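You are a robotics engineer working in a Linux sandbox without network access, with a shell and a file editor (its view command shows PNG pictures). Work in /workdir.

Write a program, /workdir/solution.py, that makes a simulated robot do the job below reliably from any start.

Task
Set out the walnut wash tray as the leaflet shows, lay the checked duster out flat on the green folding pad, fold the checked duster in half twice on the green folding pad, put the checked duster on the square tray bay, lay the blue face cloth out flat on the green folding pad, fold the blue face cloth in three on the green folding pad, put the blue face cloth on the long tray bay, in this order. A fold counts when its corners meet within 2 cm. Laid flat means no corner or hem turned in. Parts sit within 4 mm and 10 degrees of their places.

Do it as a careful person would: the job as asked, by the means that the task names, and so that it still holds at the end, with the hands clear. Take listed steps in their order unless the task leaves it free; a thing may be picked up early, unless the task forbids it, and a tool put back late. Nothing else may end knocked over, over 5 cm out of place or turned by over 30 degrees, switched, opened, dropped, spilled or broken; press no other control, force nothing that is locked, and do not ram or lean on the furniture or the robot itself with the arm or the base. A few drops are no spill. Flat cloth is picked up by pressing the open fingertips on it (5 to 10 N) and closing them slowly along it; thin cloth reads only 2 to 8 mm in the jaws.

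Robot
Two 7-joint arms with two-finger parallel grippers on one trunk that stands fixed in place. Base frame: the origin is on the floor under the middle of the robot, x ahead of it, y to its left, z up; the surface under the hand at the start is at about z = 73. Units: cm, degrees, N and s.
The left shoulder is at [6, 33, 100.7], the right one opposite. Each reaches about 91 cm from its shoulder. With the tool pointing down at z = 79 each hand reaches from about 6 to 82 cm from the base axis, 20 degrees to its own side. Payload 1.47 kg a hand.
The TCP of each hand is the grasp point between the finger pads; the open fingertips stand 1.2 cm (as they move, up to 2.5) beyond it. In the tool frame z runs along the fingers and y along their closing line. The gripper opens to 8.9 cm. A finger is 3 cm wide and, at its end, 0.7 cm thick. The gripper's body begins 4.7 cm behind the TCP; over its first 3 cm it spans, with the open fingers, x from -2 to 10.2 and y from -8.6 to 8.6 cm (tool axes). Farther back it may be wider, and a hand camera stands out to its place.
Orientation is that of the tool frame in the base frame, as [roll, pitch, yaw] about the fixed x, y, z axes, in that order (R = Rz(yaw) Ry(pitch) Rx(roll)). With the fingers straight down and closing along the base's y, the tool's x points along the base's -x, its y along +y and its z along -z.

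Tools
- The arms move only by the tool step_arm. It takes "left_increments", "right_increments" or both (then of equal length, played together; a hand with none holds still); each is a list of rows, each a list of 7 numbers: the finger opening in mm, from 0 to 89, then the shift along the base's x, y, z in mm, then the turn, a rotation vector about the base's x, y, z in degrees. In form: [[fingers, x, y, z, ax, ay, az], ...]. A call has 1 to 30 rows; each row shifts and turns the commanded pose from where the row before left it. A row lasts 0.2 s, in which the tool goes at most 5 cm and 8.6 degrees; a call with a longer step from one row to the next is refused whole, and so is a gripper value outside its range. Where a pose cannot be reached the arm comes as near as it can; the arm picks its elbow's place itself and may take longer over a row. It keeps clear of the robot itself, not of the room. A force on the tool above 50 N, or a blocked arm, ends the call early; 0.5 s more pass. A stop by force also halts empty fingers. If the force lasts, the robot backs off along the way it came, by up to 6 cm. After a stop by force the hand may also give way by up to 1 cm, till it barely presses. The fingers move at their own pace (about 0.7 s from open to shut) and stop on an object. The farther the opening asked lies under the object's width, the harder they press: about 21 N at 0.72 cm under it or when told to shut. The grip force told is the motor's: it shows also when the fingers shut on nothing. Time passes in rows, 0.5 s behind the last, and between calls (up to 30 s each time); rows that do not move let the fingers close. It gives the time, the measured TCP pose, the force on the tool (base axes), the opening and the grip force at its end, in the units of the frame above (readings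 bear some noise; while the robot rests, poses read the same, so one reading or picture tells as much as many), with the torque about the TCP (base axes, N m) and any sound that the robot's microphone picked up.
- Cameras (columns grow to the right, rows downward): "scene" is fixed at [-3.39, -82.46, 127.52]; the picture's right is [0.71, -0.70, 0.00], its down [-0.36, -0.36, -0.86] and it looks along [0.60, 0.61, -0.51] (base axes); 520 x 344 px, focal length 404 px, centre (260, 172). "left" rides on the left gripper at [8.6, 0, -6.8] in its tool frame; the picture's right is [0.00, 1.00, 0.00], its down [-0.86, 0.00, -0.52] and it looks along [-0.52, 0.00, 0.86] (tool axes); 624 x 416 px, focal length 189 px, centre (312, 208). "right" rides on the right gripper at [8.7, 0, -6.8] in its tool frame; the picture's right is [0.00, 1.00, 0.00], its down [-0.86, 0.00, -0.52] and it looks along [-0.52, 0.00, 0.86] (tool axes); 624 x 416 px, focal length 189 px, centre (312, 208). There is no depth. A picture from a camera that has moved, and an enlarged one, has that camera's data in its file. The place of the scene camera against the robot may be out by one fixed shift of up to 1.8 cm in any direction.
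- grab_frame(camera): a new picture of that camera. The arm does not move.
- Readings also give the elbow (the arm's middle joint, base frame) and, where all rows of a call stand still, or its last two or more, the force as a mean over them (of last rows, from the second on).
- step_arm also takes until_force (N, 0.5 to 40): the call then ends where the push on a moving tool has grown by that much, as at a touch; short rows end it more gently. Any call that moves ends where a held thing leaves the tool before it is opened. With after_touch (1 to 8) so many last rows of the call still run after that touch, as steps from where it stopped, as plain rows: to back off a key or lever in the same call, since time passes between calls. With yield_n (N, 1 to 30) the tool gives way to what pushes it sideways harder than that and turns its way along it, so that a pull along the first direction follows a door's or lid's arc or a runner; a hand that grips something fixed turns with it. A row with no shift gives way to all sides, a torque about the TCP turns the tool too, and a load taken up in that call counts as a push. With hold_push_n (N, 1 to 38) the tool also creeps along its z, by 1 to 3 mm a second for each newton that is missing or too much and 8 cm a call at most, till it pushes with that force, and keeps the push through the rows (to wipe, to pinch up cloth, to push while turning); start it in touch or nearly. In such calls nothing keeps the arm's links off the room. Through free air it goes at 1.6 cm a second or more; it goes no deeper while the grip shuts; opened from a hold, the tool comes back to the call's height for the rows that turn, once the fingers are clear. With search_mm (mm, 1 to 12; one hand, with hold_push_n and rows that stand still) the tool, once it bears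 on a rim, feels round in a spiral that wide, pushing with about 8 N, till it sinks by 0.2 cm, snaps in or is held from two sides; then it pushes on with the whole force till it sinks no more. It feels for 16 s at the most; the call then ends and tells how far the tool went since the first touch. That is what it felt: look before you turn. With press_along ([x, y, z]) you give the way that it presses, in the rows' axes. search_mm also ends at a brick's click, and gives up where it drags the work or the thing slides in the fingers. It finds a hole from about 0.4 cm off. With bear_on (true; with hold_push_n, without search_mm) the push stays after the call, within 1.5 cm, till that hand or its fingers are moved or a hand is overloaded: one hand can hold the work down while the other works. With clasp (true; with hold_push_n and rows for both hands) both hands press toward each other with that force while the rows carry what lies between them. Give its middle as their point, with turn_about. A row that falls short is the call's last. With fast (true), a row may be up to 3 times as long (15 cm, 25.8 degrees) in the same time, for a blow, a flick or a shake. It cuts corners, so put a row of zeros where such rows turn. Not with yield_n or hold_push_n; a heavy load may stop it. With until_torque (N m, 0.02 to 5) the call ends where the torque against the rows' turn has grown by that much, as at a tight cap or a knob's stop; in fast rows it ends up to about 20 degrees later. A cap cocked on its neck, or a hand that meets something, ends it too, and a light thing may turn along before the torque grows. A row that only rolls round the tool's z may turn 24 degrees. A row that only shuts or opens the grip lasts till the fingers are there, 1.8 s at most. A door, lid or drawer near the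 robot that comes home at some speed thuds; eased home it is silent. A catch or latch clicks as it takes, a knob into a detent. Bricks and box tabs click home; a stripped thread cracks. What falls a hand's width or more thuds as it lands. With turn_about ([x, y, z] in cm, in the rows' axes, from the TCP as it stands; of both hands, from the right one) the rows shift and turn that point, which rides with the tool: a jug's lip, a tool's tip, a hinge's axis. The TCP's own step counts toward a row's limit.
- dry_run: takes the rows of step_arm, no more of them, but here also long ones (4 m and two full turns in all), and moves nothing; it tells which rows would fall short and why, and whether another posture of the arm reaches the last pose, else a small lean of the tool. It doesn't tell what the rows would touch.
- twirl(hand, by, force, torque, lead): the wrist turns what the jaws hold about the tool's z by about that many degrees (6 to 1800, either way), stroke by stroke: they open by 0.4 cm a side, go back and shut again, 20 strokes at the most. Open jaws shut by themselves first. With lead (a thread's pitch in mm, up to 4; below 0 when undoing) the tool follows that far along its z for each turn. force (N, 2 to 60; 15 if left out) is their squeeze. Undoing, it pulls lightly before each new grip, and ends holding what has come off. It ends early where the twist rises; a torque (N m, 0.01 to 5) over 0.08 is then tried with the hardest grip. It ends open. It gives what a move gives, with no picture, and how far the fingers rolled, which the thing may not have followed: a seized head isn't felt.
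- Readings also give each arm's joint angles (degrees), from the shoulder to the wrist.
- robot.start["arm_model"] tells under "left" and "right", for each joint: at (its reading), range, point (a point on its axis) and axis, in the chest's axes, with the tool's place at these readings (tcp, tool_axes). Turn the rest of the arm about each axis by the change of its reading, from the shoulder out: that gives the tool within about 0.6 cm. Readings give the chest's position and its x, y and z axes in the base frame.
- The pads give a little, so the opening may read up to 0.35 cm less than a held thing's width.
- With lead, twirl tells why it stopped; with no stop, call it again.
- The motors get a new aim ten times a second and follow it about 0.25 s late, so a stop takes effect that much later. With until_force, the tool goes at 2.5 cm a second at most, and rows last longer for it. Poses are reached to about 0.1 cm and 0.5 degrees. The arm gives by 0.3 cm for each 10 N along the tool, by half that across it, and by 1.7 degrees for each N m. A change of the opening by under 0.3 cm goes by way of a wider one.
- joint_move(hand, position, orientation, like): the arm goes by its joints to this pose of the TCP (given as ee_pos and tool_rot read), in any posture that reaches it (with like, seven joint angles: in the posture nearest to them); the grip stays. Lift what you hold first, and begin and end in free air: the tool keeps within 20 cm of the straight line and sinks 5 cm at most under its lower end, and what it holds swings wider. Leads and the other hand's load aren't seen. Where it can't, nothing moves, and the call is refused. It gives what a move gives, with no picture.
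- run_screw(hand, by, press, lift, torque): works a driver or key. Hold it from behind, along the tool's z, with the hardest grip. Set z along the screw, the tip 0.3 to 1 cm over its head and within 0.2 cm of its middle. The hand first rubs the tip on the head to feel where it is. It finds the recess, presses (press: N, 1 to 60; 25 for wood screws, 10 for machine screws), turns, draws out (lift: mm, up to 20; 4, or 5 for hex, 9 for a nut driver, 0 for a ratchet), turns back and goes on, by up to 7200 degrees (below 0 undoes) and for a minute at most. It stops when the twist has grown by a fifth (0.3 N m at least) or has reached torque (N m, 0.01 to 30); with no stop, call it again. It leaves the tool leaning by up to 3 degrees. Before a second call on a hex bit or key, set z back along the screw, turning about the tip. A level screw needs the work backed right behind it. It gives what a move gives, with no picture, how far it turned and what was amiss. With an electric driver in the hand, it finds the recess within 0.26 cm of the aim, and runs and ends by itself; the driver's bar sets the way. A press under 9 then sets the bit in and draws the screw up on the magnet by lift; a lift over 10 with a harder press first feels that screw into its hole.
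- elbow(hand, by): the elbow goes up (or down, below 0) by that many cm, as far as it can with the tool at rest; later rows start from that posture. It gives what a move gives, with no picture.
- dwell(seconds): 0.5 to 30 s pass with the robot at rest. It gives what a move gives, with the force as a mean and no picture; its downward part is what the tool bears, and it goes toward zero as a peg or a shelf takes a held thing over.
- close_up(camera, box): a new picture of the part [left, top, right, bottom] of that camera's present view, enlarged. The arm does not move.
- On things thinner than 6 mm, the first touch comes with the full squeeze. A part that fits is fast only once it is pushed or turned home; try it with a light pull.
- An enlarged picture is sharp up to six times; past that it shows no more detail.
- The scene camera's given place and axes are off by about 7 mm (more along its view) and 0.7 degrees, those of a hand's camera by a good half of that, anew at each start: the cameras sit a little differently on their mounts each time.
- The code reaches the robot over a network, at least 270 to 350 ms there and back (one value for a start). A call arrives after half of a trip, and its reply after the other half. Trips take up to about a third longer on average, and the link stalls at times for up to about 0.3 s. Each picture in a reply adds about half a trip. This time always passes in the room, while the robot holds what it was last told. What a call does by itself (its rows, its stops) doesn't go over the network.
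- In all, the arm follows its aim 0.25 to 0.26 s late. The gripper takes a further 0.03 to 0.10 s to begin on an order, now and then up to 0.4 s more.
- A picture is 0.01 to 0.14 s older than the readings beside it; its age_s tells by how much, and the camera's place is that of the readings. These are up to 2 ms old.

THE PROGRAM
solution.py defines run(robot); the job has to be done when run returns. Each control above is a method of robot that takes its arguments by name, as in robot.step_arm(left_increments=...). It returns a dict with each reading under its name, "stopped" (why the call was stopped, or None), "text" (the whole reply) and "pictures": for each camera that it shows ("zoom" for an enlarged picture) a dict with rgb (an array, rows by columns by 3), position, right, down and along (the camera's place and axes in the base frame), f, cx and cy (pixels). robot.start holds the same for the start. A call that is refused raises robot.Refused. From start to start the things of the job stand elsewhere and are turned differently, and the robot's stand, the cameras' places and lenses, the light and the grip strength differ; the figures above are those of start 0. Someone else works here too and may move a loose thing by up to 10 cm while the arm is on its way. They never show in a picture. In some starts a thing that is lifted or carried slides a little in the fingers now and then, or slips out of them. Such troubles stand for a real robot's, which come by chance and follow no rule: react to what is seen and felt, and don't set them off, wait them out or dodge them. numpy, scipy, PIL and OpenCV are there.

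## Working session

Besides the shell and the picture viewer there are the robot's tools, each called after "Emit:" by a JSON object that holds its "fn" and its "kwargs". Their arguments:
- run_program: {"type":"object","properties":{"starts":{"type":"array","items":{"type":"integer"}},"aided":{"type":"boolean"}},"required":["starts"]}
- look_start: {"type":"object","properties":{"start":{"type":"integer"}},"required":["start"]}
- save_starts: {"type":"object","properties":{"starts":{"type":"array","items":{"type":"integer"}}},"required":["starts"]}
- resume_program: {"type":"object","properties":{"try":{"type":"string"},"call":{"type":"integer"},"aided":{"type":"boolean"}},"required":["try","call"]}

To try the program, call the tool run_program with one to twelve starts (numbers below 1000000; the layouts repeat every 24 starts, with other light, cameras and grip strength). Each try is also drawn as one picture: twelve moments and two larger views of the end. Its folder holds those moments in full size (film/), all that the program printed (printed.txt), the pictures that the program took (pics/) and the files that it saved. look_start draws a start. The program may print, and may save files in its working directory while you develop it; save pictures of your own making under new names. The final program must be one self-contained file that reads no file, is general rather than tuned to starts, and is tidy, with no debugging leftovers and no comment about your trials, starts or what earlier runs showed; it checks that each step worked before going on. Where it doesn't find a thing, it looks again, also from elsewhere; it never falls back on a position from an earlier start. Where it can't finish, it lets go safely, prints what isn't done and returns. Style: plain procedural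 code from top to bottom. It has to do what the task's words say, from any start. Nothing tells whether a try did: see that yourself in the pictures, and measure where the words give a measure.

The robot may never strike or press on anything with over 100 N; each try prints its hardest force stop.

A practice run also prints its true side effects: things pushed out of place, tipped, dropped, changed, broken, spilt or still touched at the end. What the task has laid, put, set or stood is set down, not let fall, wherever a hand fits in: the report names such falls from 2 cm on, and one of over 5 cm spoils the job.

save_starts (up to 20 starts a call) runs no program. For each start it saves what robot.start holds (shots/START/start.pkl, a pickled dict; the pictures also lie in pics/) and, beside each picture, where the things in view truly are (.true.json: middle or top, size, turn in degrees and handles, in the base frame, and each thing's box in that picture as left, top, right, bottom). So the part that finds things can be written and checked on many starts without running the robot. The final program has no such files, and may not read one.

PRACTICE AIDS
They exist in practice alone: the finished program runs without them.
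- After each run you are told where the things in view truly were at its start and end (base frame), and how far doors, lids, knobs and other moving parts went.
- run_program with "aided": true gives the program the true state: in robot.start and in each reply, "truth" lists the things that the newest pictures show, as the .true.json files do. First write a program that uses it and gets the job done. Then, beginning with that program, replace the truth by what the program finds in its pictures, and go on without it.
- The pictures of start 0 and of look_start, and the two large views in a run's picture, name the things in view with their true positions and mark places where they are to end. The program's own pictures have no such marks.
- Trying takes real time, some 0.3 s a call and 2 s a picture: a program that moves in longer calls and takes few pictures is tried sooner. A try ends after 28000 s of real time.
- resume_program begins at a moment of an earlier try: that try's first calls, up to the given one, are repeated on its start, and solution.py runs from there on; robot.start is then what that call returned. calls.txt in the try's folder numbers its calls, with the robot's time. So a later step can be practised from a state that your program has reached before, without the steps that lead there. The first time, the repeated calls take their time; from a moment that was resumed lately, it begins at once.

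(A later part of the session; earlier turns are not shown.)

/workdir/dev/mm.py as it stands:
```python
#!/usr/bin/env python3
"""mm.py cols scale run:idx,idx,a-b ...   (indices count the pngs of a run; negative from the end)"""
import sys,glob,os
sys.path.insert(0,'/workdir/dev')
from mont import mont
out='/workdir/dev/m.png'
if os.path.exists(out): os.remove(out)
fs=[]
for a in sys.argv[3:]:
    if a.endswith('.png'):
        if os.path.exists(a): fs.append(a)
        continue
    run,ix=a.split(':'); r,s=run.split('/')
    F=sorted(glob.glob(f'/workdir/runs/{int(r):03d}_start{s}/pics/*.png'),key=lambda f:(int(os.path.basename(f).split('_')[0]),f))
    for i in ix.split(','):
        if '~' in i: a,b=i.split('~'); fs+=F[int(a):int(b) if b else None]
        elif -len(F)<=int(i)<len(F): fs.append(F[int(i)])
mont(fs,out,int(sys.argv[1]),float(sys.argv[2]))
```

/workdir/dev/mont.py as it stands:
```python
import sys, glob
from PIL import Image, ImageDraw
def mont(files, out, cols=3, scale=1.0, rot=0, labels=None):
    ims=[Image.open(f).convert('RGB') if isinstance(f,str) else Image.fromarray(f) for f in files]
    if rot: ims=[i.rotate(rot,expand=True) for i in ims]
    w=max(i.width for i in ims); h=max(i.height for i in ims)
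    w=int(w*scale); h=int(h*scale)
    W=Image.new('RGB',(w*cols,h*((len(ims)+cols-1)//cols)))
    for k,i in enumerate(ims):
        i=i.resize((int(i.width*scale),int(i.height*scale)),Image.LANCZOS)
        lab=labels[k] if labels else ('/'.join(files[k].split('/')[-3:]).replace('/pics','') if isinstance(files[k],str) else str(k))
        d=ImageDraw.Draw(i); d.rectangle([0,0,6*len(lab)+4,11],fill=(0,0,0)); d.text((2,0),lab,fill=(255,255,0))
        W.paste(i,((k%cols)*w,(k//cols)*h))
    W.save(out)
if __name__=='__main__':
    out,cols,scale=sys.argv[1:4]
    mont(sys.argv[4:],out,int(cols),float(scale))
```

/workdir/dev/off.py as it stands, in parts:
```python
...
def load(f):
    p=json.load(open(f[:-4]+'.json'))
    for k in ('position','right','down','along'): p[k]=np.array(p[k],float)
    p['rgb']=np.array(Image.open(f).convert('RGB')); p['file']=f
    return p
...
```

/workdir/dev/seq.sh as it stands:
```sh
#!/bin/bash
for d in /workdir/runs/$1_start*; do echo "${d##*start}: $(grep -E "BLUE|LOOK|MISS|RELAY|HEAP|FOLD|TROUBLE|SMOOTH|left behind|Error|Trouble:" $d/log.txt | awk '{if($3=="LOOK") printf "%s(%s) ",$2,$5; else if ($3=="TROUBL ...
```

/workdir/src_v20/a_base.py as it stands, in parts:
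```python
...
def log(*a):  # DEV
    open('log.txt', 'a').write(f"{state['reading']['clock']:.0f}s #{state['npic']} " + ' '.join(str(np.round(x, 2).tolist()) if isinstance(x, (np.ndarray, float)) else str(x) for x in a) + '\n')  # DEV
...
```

View /workdir/dev/m.png

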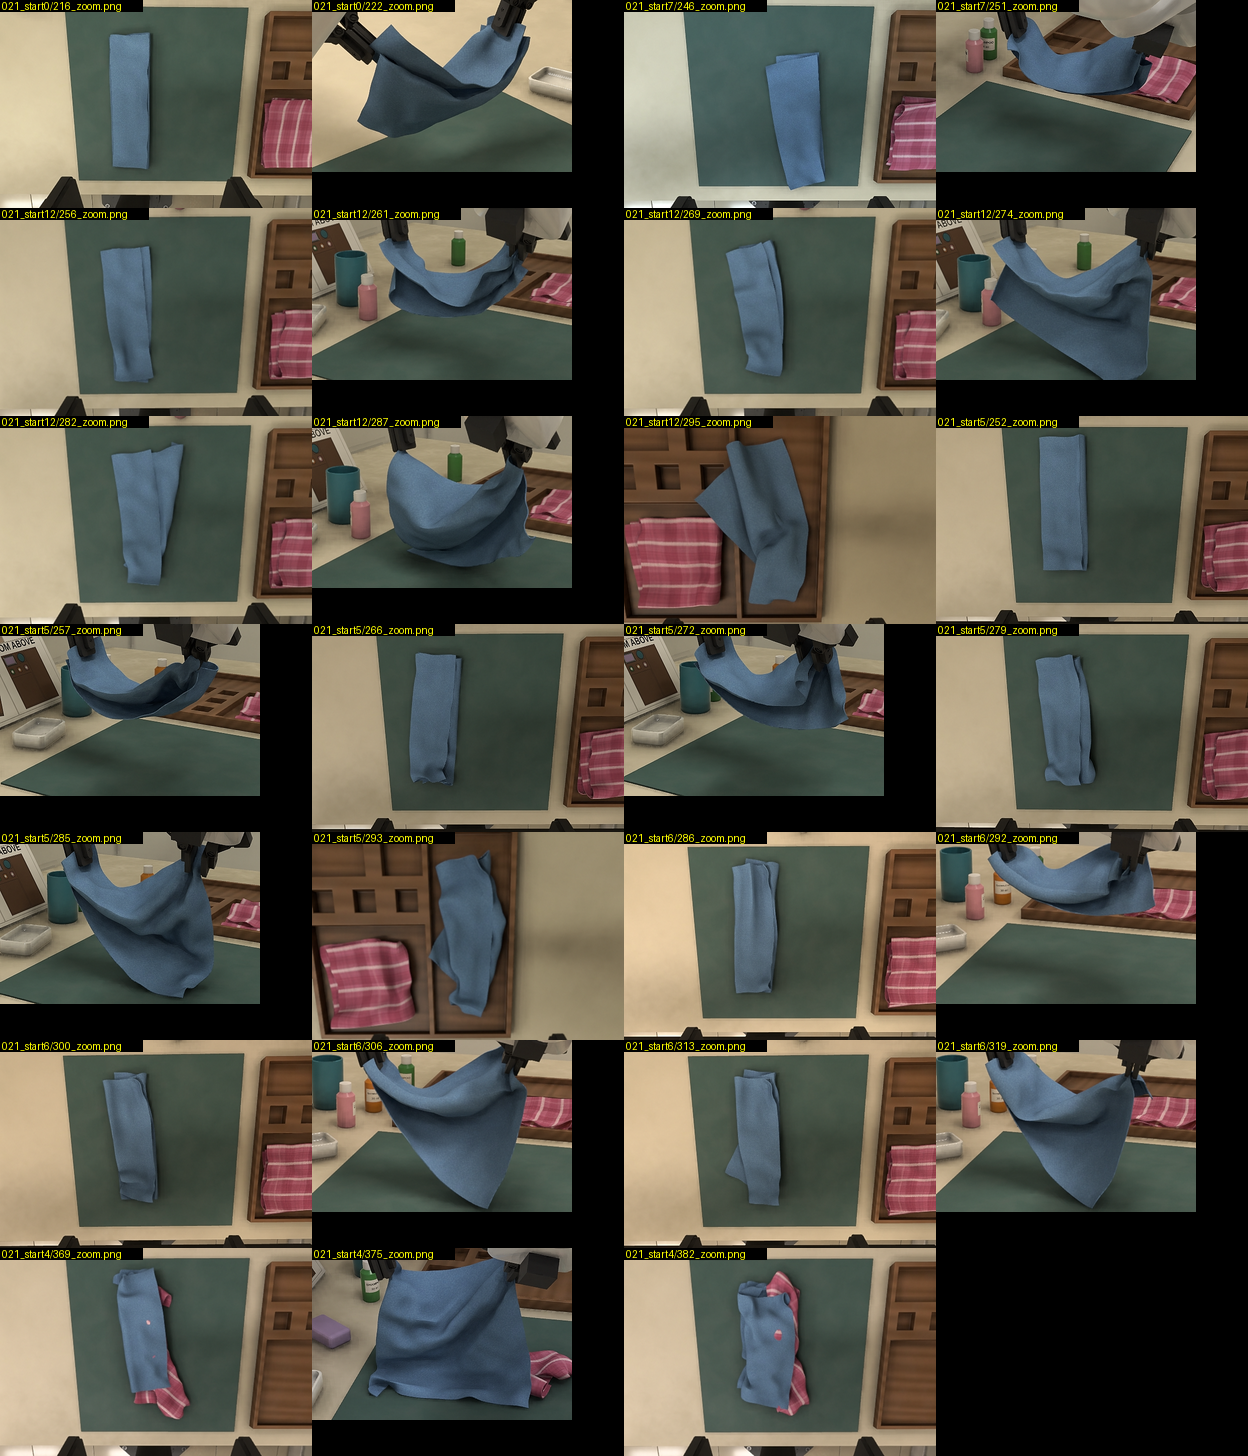

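```bash
cd /workdir; A=""; for s in 0 1 6 12 3 9 13 10 22 2; do n=$(awk '/BLUE/{f=1} f' runs/020_start$s/log.txt | awk '/short of the bay/{print substr($2,2)}'); A="$A 20/$s:$n,$((n+1))"; done; python3 dev/mm.py 4 0.6 $A; for s in 0 12 4 5 10 6 16 3 7 15 22 8; do echo "== $s"; awk '/BLUE/{exit} {print}' runs/021_start$s/log.txt | awk '/FOLD/{f=1} f' | grep -v -e TRUE -e tidied -e "\[end" | sed -e 's/ K \[.*//' -e 's/rt=[0-9]* //' -e 's/|.*//' -e 's/L\[[^]]*\] w8.[0-9]* //' | awk '/early/{n++; if(n>2) next} {print}' | cut -c1-170; done; python3 - <<'EOF'
import pickle
for s in (0,1,6,12,3,9,13,10,22,2):
    R=pickle.load(open(f'/workdir/runs/020_start{s}/log.pkl','rb'))
    w=[(r['left_width'],r['right_width']) for r in R if 'left_width' in r and r['left_ee_pos'][2]>88 and r['right_ee_pos'][2]>88 and r['left_width']<2 and r['right_width']<2]
    print(s,w[-3:])
EOF
```

```text
== 0
222s #24 FOLD
234s #24 [pinched] L[52.88, -3.03, 75.93] w0.41 R[52.23, -17.99, 75.92] w0.53
275s #25 LOOK area 207 sides [14.8, 14.9, 14.1, 14.1] gaps [0.3, 0.4, 1.2, 0.4] mid [-3.3, -2.5]
275s #25 SLED (2.5, 0.5, False)
285s #25 [pinched] R[41.82, -14.01, 75.92] w0.64
301s #27 LOOK area 195 sides [14.0, 13.8, 14.1, 14.2] gaps [0.0, 0.3, 0.1, 1.0] mid [-6.3, -29.1]
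== 12
239s #25 FOLD
252s #25 [pinched] L[49.72, 5.72, 75.95] w0.69 R[49.68, -9.15, 75.93] w0.22
290s #26 LOOK area 207 sides [14.7, 15.3, 13.6, 14.2] gaps [0.6, 0.3, 0.7, 0.0] mid [-2.9, -2.5]
290s #26 SLED (3.0, 0.7, True)
300s #26 [pinched] R[42.88, -4.27, 75.92] w0.65
309s #27 LOOK area 193 sides [14.2, 15.2, 13.9, 12.7] gaps [0.6, 0.7, 0.8, 0.4] mid [-2.8, -2.5]
309s #27 SLED (2.5, 0.5, False)
319s #27 [pinched] R[42.8, -4.71, 75.89] w0.34
334s #29 LOOK area 190 sides [12.9, 13.7, 14.9, 14.0] gaps [0.3, 0.2, 0.3, 0.8] mid [-6.5, -29.6]
== 4
446s #40 FOLD
460s #40 [pinched] L[43.36, 5.35, 75.95] w0.51 R[43.88, -8.83, 75.94] w0.21
464s #40 TROUBLE the fold was not caught pan = lift_by_line(drawn_in(fold_line(line, AHEAD, 0.5), 6.3), hang + 2, 90)[1]
== 5
224s #24 FOLD
238s #24 [pinched] L[40.05, 6.48, 75.9] w0.24 R[40.72, -8.23, 75.97] w0.55
280s #25 LOOK area 199 sides [15.1, 13.8, 14.1, 13.9] gaps [0.7, 1.0, 0.9, 0.8] mid [2.3, -2.4]
280s #25 SLED (2.2, 0.35, True)
290s #25 [pinched] R[37.41, -4.56, 76.24] w0.31
299s #26 LOOK area 192 sides [14.5, 13.5, 14.4, 13.5] gaps [0.8, 0.7, 1.0, 0.6] mid [2.4, -2.4]
299s #26 SLED (3.0, 0.7, False)
310s #26 [pinched] R[38.68, -4.33, 75.93] w0.44
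328s #28 LOOK area 185 sides [13.3, 13.6, 14.1, 14.1] gaps [0.5, 0.5, 1.5, 0.3] mid [-6.8, -29.1]
== 10
272s #27 FOLD
287s #27 [pinched] L[45.03, 15.63, 75.94] w0.75 R[44.18, 0.85, 75.91] w0.23
325s #28 LOOK area 183 sides [14.3, 11.4, 14.7, 15.5] gaps [1.1, 1.2, 1.2, 1.1] mid [-2.9, 2.3]
325s #28 SLED (2.2, 0.35, False)
335s #28 [pinched] R[37.18, 11.51, 75.9] w0.42
352s #30 LOOK area 184 sides [13.8, 11.1, 15.5, 15.6] gaps [0.8, 1.5, 0.6, 1.7] mid [-5.0, -28.7]
== 6
313s #31 FOLD
327s #31 [pinched] L[44.38, -0.48, 75.94] w0.55 R[45.08, -14.83, 75.93] w0.19
368s #32 LOOK area 203 sides [14.3, 14.1, 14.5, 14.2] gaps [0.3, 0.3, 0.3, 0.8] mid [2.6, -2.4]
368s #32 SLED (2.5, 0.5, True)
378s #32 [pinched] R[37.62, -9.06, 75.91] w0.62
387s #33 LOOK area 202 sides [14.2, 13.9, 14.7, 14.1] gaps [0.2, 0.0, 0.4, 1.0] mid [3.1, -2.4]
387s #33 SLED (2.2, 0.35, False)
398s #33 [pinched] R[38.07, -8.99, 75.91] w0.6
415s #35 LOOK area 199 sides [13.9, 13.5, 14.5, 14.5] gaps [0.9, 0.2, 0.1, 0.3] mid [-6.6, -29.0]
== 16
272s #25 FOLD
283s #25 [pinched] L[41.17, 15.9, 75.92] w0.21 R[41.93, 1.02, 75.92] w0.22
311s #25 early row 5 (row 5: joint 1 at its end (1 is at the shoulder); short by 0.4 cm and 4.0 degrees)
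312s #25 early row 1 (row 1: joint 1 at its end (1 is at the shoulder); short by 0.1 cm and 4.0 degrees)
325s #26 LOOK area 202 sides [14.1, 14.1, 14.2, 14.3] gaps [0.3, 0.1, 0.2, 0.2] mid [2.0, 2.2]
325s #26 SLED (2.5, 0.5, False)
336s #26 [pinched] R[37.19, 10.89, 75.92] w0.58
358s #28 LOOK area 197 sides [14.2, 13.3, 14.1, 14.7] gaps [0.4, 0.3, 0.1, 0.7] mid [-6.0, -29.0]
== 3
448s #40 FOLD
463s #40 [pinched] L[47.52, -0.27, 75.98] w0.25 R[48.61, -14.23, 75.98] w0.19
501s #41 LOOK area 206 sides [14.5, 13.6, 16.1, 13.9] gaps [0.4, 0.5, 2.0, 0.4] mid [-2.4, -3.0]
501s #41 SLED (3.0, 0.7, True)
512s #41 [pinched] R[38.75, -9.25, 76.48] w0.47
521s #42 LOOK area 193 sides [13.1, 13.0, 16.7, 13.7] gaps [0.5, 0.1, 1.9, 0.5] mid [-1.7, -2.8]
521s #42 SLED (2.5, 0.5, False)
532s #42 [pinched] R[38.95, -8.77, 75.93] w0.66
548s #44 LOOK area 197 sides [13.7, 13.8, 13.9, 15.2] gaps [0.2, 0.4, 0.6, 1.2] mid [-6.3, -28.9]
== 7
275s #28 FOLD
289s #28 [pinched] L[45.77, 9.93, 75.94] w0.32 R[45.84, -4.51, 75.91] w0.16
327s #29 LOOK area 201 sides [14.3, 14.0, 14.3, 14.1] gaps [0.3, 0.2, 0.3, 0.2] mid [-2.6, 2.4]
327s #29 SLED (3.0, 0.7, False)
337s #29 [pinched] R[37.88, 5.59, 75.92] w0.62
354s #31 LOOK area 199 sides [14.6, 13.4, 13.9, 14.6] gaps [0.7, 0.0, 0.1, 1.0] mid [-6.0, -29.3]
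== 15
422s #36 FOLD
436s #36 [pinched] L[49.06, 14.38, 75.91] w0.25 R[48.31, -0.25, 75.92] w0.47
464s #36 early row 5 (row 5: joint 1 at its end (1 is at the shoulder); short by 0.6 cm and 7.0 degrees)
466s #36 early row 1 (row 1: joint 1 at its end (1 is at the shoulder); short by 0.0 cm and 6.0 degrees)
483s #37 LOOK area 204 sides [14.6, 14.7, 13.8, 14.3] gaps [0.7, 0.4, 0.2, 0.5] mid [-3.6, 2.3]
483s #37 SLED (2.2, 0.35, True)
494s #37 [pinched] R[41.02, 10.69, 75.99] w0.32
504s #38 LOOK area 194 sides [14.0, 14.4, 14.5, 12.9] gaps [0.6, 0.3, 0.6, 0.5] mid [-3.8, 2.5]
504s #38 SLED (3.0, 0.7, False)
515s #38 [pinched] R[42.29, 10.42, 75.89] w0.4
534s #40 LOOK area 190 sides [13.3, 14.2, 14.0, 13.9] gaps [0.3, 0.4, 0.9, 0.3] mid [-6.2, -28.9]
== 22
219s #25 FOLD
227s #25 [pinched] L[52.48, 11.28, 75.92] w0.21 R[52.47, -3.73, 75.93] w0.18
266s #26 LOOK area 202 sides [14.2, 14.4, 13.9, 14.4] gaps [0.2, 0.5, 0.6, 0.0] mid [-3.2, 2.3]
266s #26 SLED (2.2, 0.35, False)
277s #26 [pinched] R[41.48, 5.84, 75.94] w0.71
292s #28 LOOK area 196 sides [14.5, 13.9, 13.4, 14.5] gaps [0.1, 0.4, 0.3, 0.7] mid [-6.4, -28.9]
== 8
220s #23 FOLD
230s #23 [pinched] L[46.63, 10.92, 75.91] w0.21 R[46.6, -4.17, 75.92] w0.21
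265s #24 LOOK area 209 sides [14.0, 14.5, 14.6, 14.8] gaps [0.3, 0.3, 0.1, 0.6] mid [-2.9, 2.5]
265s #24 SLED (2.5, 0.5, True)
276s #24 [pinched] R[37.36, 5.93, 75.93] w0.63
285s #25 LOOK area 199 sides [13.1, 14.9, 14.2, 14.2] gaps [0.1, 0.4, 0.3, 0.2] mid [-2.7, 2.4]
285s #25 SLED (2.2, 0.35, False)
296s #25 [pinched] R[37.44, 5.67, 75.93] w0.63
317s #27 LOOK area 199 sides [14.6, 13.8, 13.7, 14.2] gaps [0.0, 0.2, 0.0, 0.2] mid [-6.4, -29.1]
0 [(1.03, 0.23), (0.31, 0.28), (0.28, 0.28)]
1 [(0.25, 0.23), (0.39, 0.33), (0.39, 0.33)]
6 [(0.26, 0.24), (0.22, 0.37), (0.22, 0.37)]
12 [(0.3, 0.28), (0.3, 0.28), (0.3, 0.28)]
3 [(0.23, 0.24), (0.3, 0.26), (0.3, 0.26)]
9 [(0.22, 0.24), (0.31, 0.24), (0.31, 0.24)]
13 [(0.25, 0.19), (0.32, 0.26), (0.35, 0.26)]
10 [(0.16, 0.27), (0.32, 0.25), (0.32, 0.25)]
22 [(0.19, 0.21), (0.42, 0.33), (0.42, 0.33)]
2 [(0.29, 0.19), (0.29, 0.31), (0.29, 0.31)]
```

View /workdir/dev/m.png

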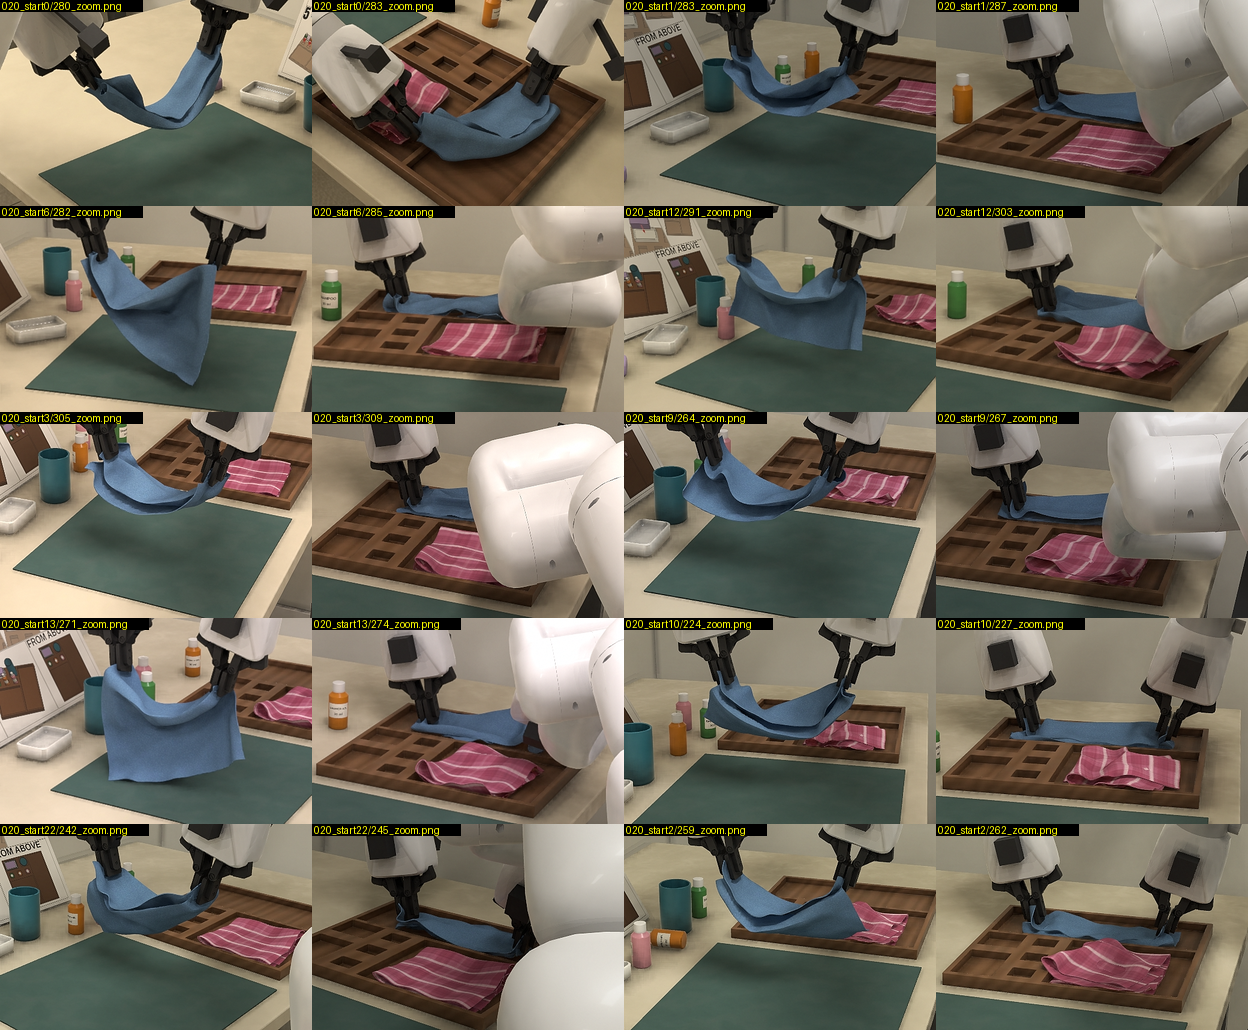

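```bash
cd /workdir; cat > dev/tr.py <<'EOF'
"""tr.py run start t0 t1"""
import pickle,sys,numpy as np,re
run,s,t0,t1=sys.argv[1:5]
R=pickle.load(open(f'/workdir/runs/{int(run):03d}_start{s}/log.pkl','rb'))
I=lambda v:','.join('%d'%round(x) for x in v)
for r in R:
    if 'left_ee_pos' in r and float(t0)<=r['clock']<=float(t1):
        m=re.search(r'\(row \d+: [^)]*\)?[^)]*\)',r.get('text',''))
        print('%.0f'%r['clock'],*[f"{h[0].upper()} {I(r[h+'_ee_pos'])} w{r[h+'_width']:.1f} F{I(r[h+'_wrist_force'])} q[{I(r[h+'_joint angles'])}] e{I(r[h+'_elbow'])} |" for h in('left','right')],(r.get('stopped') or '')[:40],m.group(0)[:50] if m else '')
EOF
python3 dev/tr.py 21 16 770 791; echo; python3 dev/tr.py 21 8 700 718; echo;  python3 dev/tr.py 21 22 540 554; echo; python3 dev/tr.py 21 5 672 700; echo; python3 dev/tr.py 21 6 761 781;  echo; python3 dev/tr.py 21 7 550 580; echo;  python3 dev/tr.py 21 4 450 466
```

```text
774 L 55,20,76 w0.2 F0,0,0 q[-10,28,26,120,-20,36,119] e24,34,124 | R 55,-3,76 w0.3 F0,0,1 q[67,45,-42,101,38,50,99] e18,-13,118 |  
777 L 57,20,85 w4.5 F0,0,0 q[-13,20,30,114,-14,50,114] e21,34,126 | R 57,-3,85 w4.5 F0,-1,0 q[67,39,-46,94,31,60,102] e18,-15,122 |  
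782 L 33,9,102 w8.9 F0,0,0 q[11,-41,33,143,9,57,36] e-10,33,126 | R 36,-24,104 w8.8 F0,0,0 q[71,-46,-38,133,-26,86,134] e3,-51,124 |  
786 L 35,10,83 w4.8 F2,0,0 q[3,-6,36,148,7,37,36] e7,30,130 | R 55,-24,104 w8.8 F1,-1,1 q[118,-44,-80,98,-44,91,40] e20,-48,122 |  
788 L 35,10,83 w4.8 F0,0,-1 q[3,-7,36,149,6,37,36] e6,30,130 | R 55,8,84 w4.8 F-1,0,0 q[175,-78,-91,77,-78,91,71] e35,-30,107 |  (row 9: joint 1 at its end (1 is at the shoulder);
790 L 34,10,81 w4.8 F0,-1,0 q[3,-3,37,149,3,34,38] e8,29,130 | R 55,8,84 w4.8 F1,0,0 q[175,-80,-90,77,-80,92,72] e35,-30,106 |  (row 1: joint 1 at its end (1 is at the shoulder);
790 L 35,10,79 w4.8 F-1,0,0 q[2,2,37,150,-3,29,43] e11,30,130 | R 55,8,84 w4.8 F0,0,-1 q[176,-80,-90,77,-81,92,72] e35,-30,106 |  (row 1: joint 1 at its end (1 is at the shoulder);

701 L 40,-7,88 w2.2 F0,1,0 q[46,16,4,113,-2,52,50] e15,23,128 | R 59,-8,88 w2.3 F0,0,0 q[9,29,19,94,-10,59,34] e24,-29,124 |  
702 L 40,5,91 w2.2 F0,1,0 q[39,-2,1,130,0,51,38] e9,30,130 | R 59,-20,91 w2.3 F0,0,0 q[-1,19,17,103,-6,59,20] e20,-32,127 |  
706 L 38,3,102 w8.9 F0,0,0 q[41,-18,8,131,-15,54,56] e2,35,130 | R 40,-30,104 w8.9 F1,0,0 q[-11,-28,13,130,7,77,89] e-3,-30,129 |  
710 L 36,0,83 w4.7 F0,0,0 q[117,11,-78,147,100,40,-139] e7,24,129 | R 62,-30,104 w8.9 F0,0,2 q[-10,17,17,84,-5,80,99] e19,-34,127 |  
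713 L 36,0,77 w4.7 F0,0,1 q[100,30,-62,145,114,55,-146] e8,16,125 | R 62,-3,77 w4.7 F0,-1,0 q[15,51,18,77,-13,59,127] e31,-25,115 |  
717 L 38,0,76 w0.2 F0,1,4 q[104,32,-61,146,132,50,-159] e6,15,124 | R 62,-3,76 w0.7 F-1,0,1 q[15,59,19,64,-10,70,122] e32,-24,112 | stopped in row 13 (right hand): the forc 
718 L 38,0,76 w0.2 F2,1,3 q[105,32,-61,146,132,50,-159] e6,15,124 | R 62,-2,76 w0.2 F-2,1,5 q[15,59,19,62,-9,72,122] e32,-24,111 |  

540 L 35,-1,83 w3.9 F0,0,0 q[105,11,-54,136,7,34,-48] e8,24,129 | R 62,-30,104 w8.9 F0,-1,0 q[-27,19,38,84,-12,80,105] e20,-37,127 |  
544 L 35,-1,77 w3.9 F1,1,2 q[94,22,-42,136,22,26,-58] e8,18,127 | R 62,-2,77 w3.9 F0,1,0 q[6,55,33,75,-26,62,135] e32,-27,114 |  
547 L 37,-1,76 w0.0 F-1,0,0 q[105,26,-49,141,16,13,-49] e6,17,126 | R 61,-2,76 w0.6 F3,0,5 q[9,64,33,60,-20,78,130] e33,-26,110 |  
548 L 37,-1,78 w0.0 F0,0,0 q[110,23,-55,141,13,16,-47] e5,18,127 | R 61,-2,76 w0.6 F4,0,6 q[9,64,33,60,-20,78,130] e33,-26,110 |  
550 L 35,-1,76 w4.6 F0,0,0 q[99,23,-45,136,27,27,-62] e7,18,127 | R 61,-2,76 w0.6 F4,-1,7 q[9,64,33,60,-20,78,130] e33,-26,110 |  
553 L 34,-1,76 w1.3 F-1,-1,0 q[110,25,-51,142,23,18,-52] e4,17,126 | R 60,-2,76 w0.2 F-2,-1,6 q[9,63,33,59,-20,78,130] e34,-26,110 | stopped in row 13 (left hand): the force 

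672 L 33,-1,102 w8.8 F0,0,0 q[24,-19,32,129,-8,57,60] e0,33,129 | R 36,-34,104 w8.9 F0,0,0 q[-13,-36,7,137,5,80,82] e-7,-30,128 |  
676 L 30,3,83 w4.7 F0,0,0 q[36,-6,18,150,-7,30,-25] e7,30,130 | R 53,-34,104 w8.9 F1,0,0 q[-13,-2,11,107,0,74,82] e10,-33,130 |  
680 L 30,3,76 w4.7 F0,0,1 q[34,7,16,151,-24,19,-11] e12,27,129 | R 53,5,77 w4.7 F0,0,0 q[21,47,22,84,-14,58,129] e28,-22,117 |  
683 L 32,3,76 w1.2 F-2,0,4 q[42,9,6,150,-56,15,17] e13,26,129 | R 51,5,76 w0.5 F3,4,7 q[21,52,23,78,-9,67,126] e30,-22,115 |  
686 L 33,5,92 w1.2 F0,0,-1 q[73,-33,-31,169,20,3,-63] e5,45,128 | R 50,5,91 w0.5 F0,0,0 q[21,38,24,74,-6,83,127] e26,-23,121 |  
692 L 32,-40,92 w1.2 F0,0,0 q[94,45,-28,85,58,12,-60] e7,9,118 | R 49,-42,92 w0.5 F0,0,0 q[-16,9,6,112,-4,73,80] e16,-35,129 |  (row 22: the arm would meet the other arm; short b
694 L 32,-45,92 w1.2 F0,0,-1 q[92,55,-30,69,53,19,-50] e8,6,114 | R 49,-46,92 w0.5 F0,1,0 q[-19,11,4,110,-4,74,77] e16,-36,129 |  
698 L 31,-45,77 w1.2 F0,0,1 q[86,70,-18,62,60,6,-61] e10,4,106 | R 50,-46,77 w0.5 F0,1,2 q[-17,26,2,115,-6,53,79] e23,-38,124 |  

761 L 33,-6,102 w8.9 F0,0,-1 q[48,-8,15,120,-18,59,71] e6,31,131 | R 35,-39,104 w8.8 F-1,0,0 q[-4,-35,-6,136,-4,79,82] e-6,-33,128 |  
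765 L 29,0,83 w4.7 F-1,0,1 q[132,-40,-89,167,19,-18,-80] e22,44,123 | R 54,-39,104 w8.8 F0,0,0 q[-2,1,-5,103,0,76,84] e12,-34,130 |  
769 L 30,0,77 w4.7 F1,0,0 q[148,-52,-111,163,13,-31,-87] e29,42,117 | R 54,-2,76 w4.7 F0,0,1 q[24,38,9,99,-4,49,126] e26,-23,121 |  
773 L 31,-1,76 w0.2 F-2,1,8 q[159,-59,-119,162,9,-51,-90] e32,38,114 | R 52,-3,76 w0.4 F2,-2,5 q[21,43,11,89,1,63,121] e28,-23,118 |  
775 L 33,-1,92 w0.1 F0,-1,0 q[103,-31,-54,165,24,-10,-73] e13,44,127 | R 51,-2,92 w0.4 F0,2,0 q[22,27,12,88,3,78,124] e22,-25,124 |  
778 L 32,-16,92 w0.1 F0,0,0 q[176,-16,-109,141,28,-14,-61] e16,29,129 | R 51,-20,91 w0.4 F0,0,-1 q[10,14,5,107,3,74,104] e18,-30,128 |  (row 7: joint 1 at its end (1 is at the shoulder);
780 L 32,-16,92 w0.1 F0,0,-1 q[176,-16,-109,141,28,-14,-61] e16,29,129 | R 51,-22,92 w0.4 F-1,-1,0 q[8,12,4,108,3,74,102] e17,-31,128 |  (row 1: joint 1 at its end (1 is at the shoulder);
781 L 32,-16,92 w0.1 F0,0,-1 q[176,-16,-109,140,28,-14,-61] e16,29,128 | R 51,-23,92 w0.4 F0,-1,0 q[7,12,4,109,2,74,100] e17,-32,128 |  (row 1: joint 1 at its end (1 is at the shoulder);

553 L 29,-2,83 w4.7 F0,0,0 q[163,-14,-106,138,-29,41,-3] e16,31,129 | R 54,-30,104 w8.9 F1,1,0 q[-32,0,35,105,0,75,87] e11,-33,130 |  
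556 L 30,-2,77 w4.7 F-1,0,1 q[173,-28,-118,137,-51,39,12] e23,30,125 | R 54,1,77 w4.7 F0,0,0 q[7,47,36,92,-29,56,136] e30,-27,118 |  
560 L 31,-2,76 w0.6 F-3,0,4 q[176,-31,-117,136,-70,47,29] e23,30,124 | R 52,1,76 w0.7 F5,0,6 q[9,53,36,81,-22,70,130] e31,-26,115 |  
563 L 32,1,92 w0.2 F1,0,-1 q[107,-44,-76,156,-107,12,40] e16,50,123 | R 50,1,91 w0.3 F0,-1,1 q[4,38,43,82,-16,82,130] e27,-28,122 |  
565 L 36,1,92 w0.2 F0,0,0 q[109,-42,-85,153,-81,4,4] e17,49,123 | R 55,0,92 w0.3 F-1,0,0 q[6,43,39,72,-16,86,133] e28,-27,120 |  
568 L 36,1,77 w0.2 F0,0,1 q[127,-70,-113,145,-138,20,34] e27,53,108 | R 56,0,77 w0.3 F0,-1,0 q[8,54,34,77,-21,70,132] e32,-27,114 |  
570 L 33,1,81 w3.0 F1,0,-1 q[123,-66,-107,151,-135,22,36] e25,53,111 | R 58,0,80 w3.0 F0,-1,0 q[9,55,34,69,-20,76,130] e32,-26,114 |  
573 L 33,1,81 w3.0 F-1,-1,0 q[123,-66,-107,151,-135,22,36] e25,53,111 | R 58,-10,96 w3.0 F0,0,0 q[-3,37,38,71,-14,91,122] e27,-31,121 |  
578 L 39,32,101 w8.9 F0,-1,1 q[65,53,-112,118,-128,-95,175] e20,15,120 | R 58,-10,96 w3.0 F0,0,0 q[-3,37,38,71,-14,91,122] e27,-31,121 |  (row 23: joint 6, 7 at its end (1 is at the should
580 L 39,32,101 w8.9 F0,0,-1 q[65,53,-112,118,-128,-95,176] e20,15,120 | R 58,-10,96 w3.0 F0,0,0 q[-3,37,38,71,-14,91,122] e27,-31,121 |  (row 1: joint 6, 7 at its end (1 is at the shoulde

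451 L 43,5,77 w4.8 F0,0,0 q[-2,24,36,130,-24,32,144] e22,30,126 | R 44,-9,77 w4.8 F0,0,-1 q[-3,20,33,133,-18,30,133] e20,-31,127 |  
460 L 43,5,76 w0.5 F-2,0,7 q[0,24,35,130,-25,31,145] e22,30,125 | R 44,-9,76 w0.2 F-2,0,8 q[-1,21,32,134,-20,29,135] e21,-30,126 |  
462 L 43,5,79 w0.0 F0,-1,3 q[-3,19,38,130,-19,35,141] e19,30,127 | R 44,-9,79 w0.2 F0,0,3 q[-4,16,35,134,-14,33,130] e18,-31,128 | stopped in row 4 (left hand): the held t 
464 L 43,6,89 w0.0 F0,1,-1 q[-8,4,44,126,-2,50,129] e12,30,129 | R 44,-9,89 w0.2 F0,-1,0 q[-7,1,39,129,1,50,120] e11,-30,130 |  
465 L 43,6,89 w8.9 F-1,0,0 q[-8,5,44,126,-3,50,130] e13,30,130 | R 44,-9,89 w0.2 F1,-1,0 q[-7,1,39,129,1,50,120] e11,-30,130 |  
```

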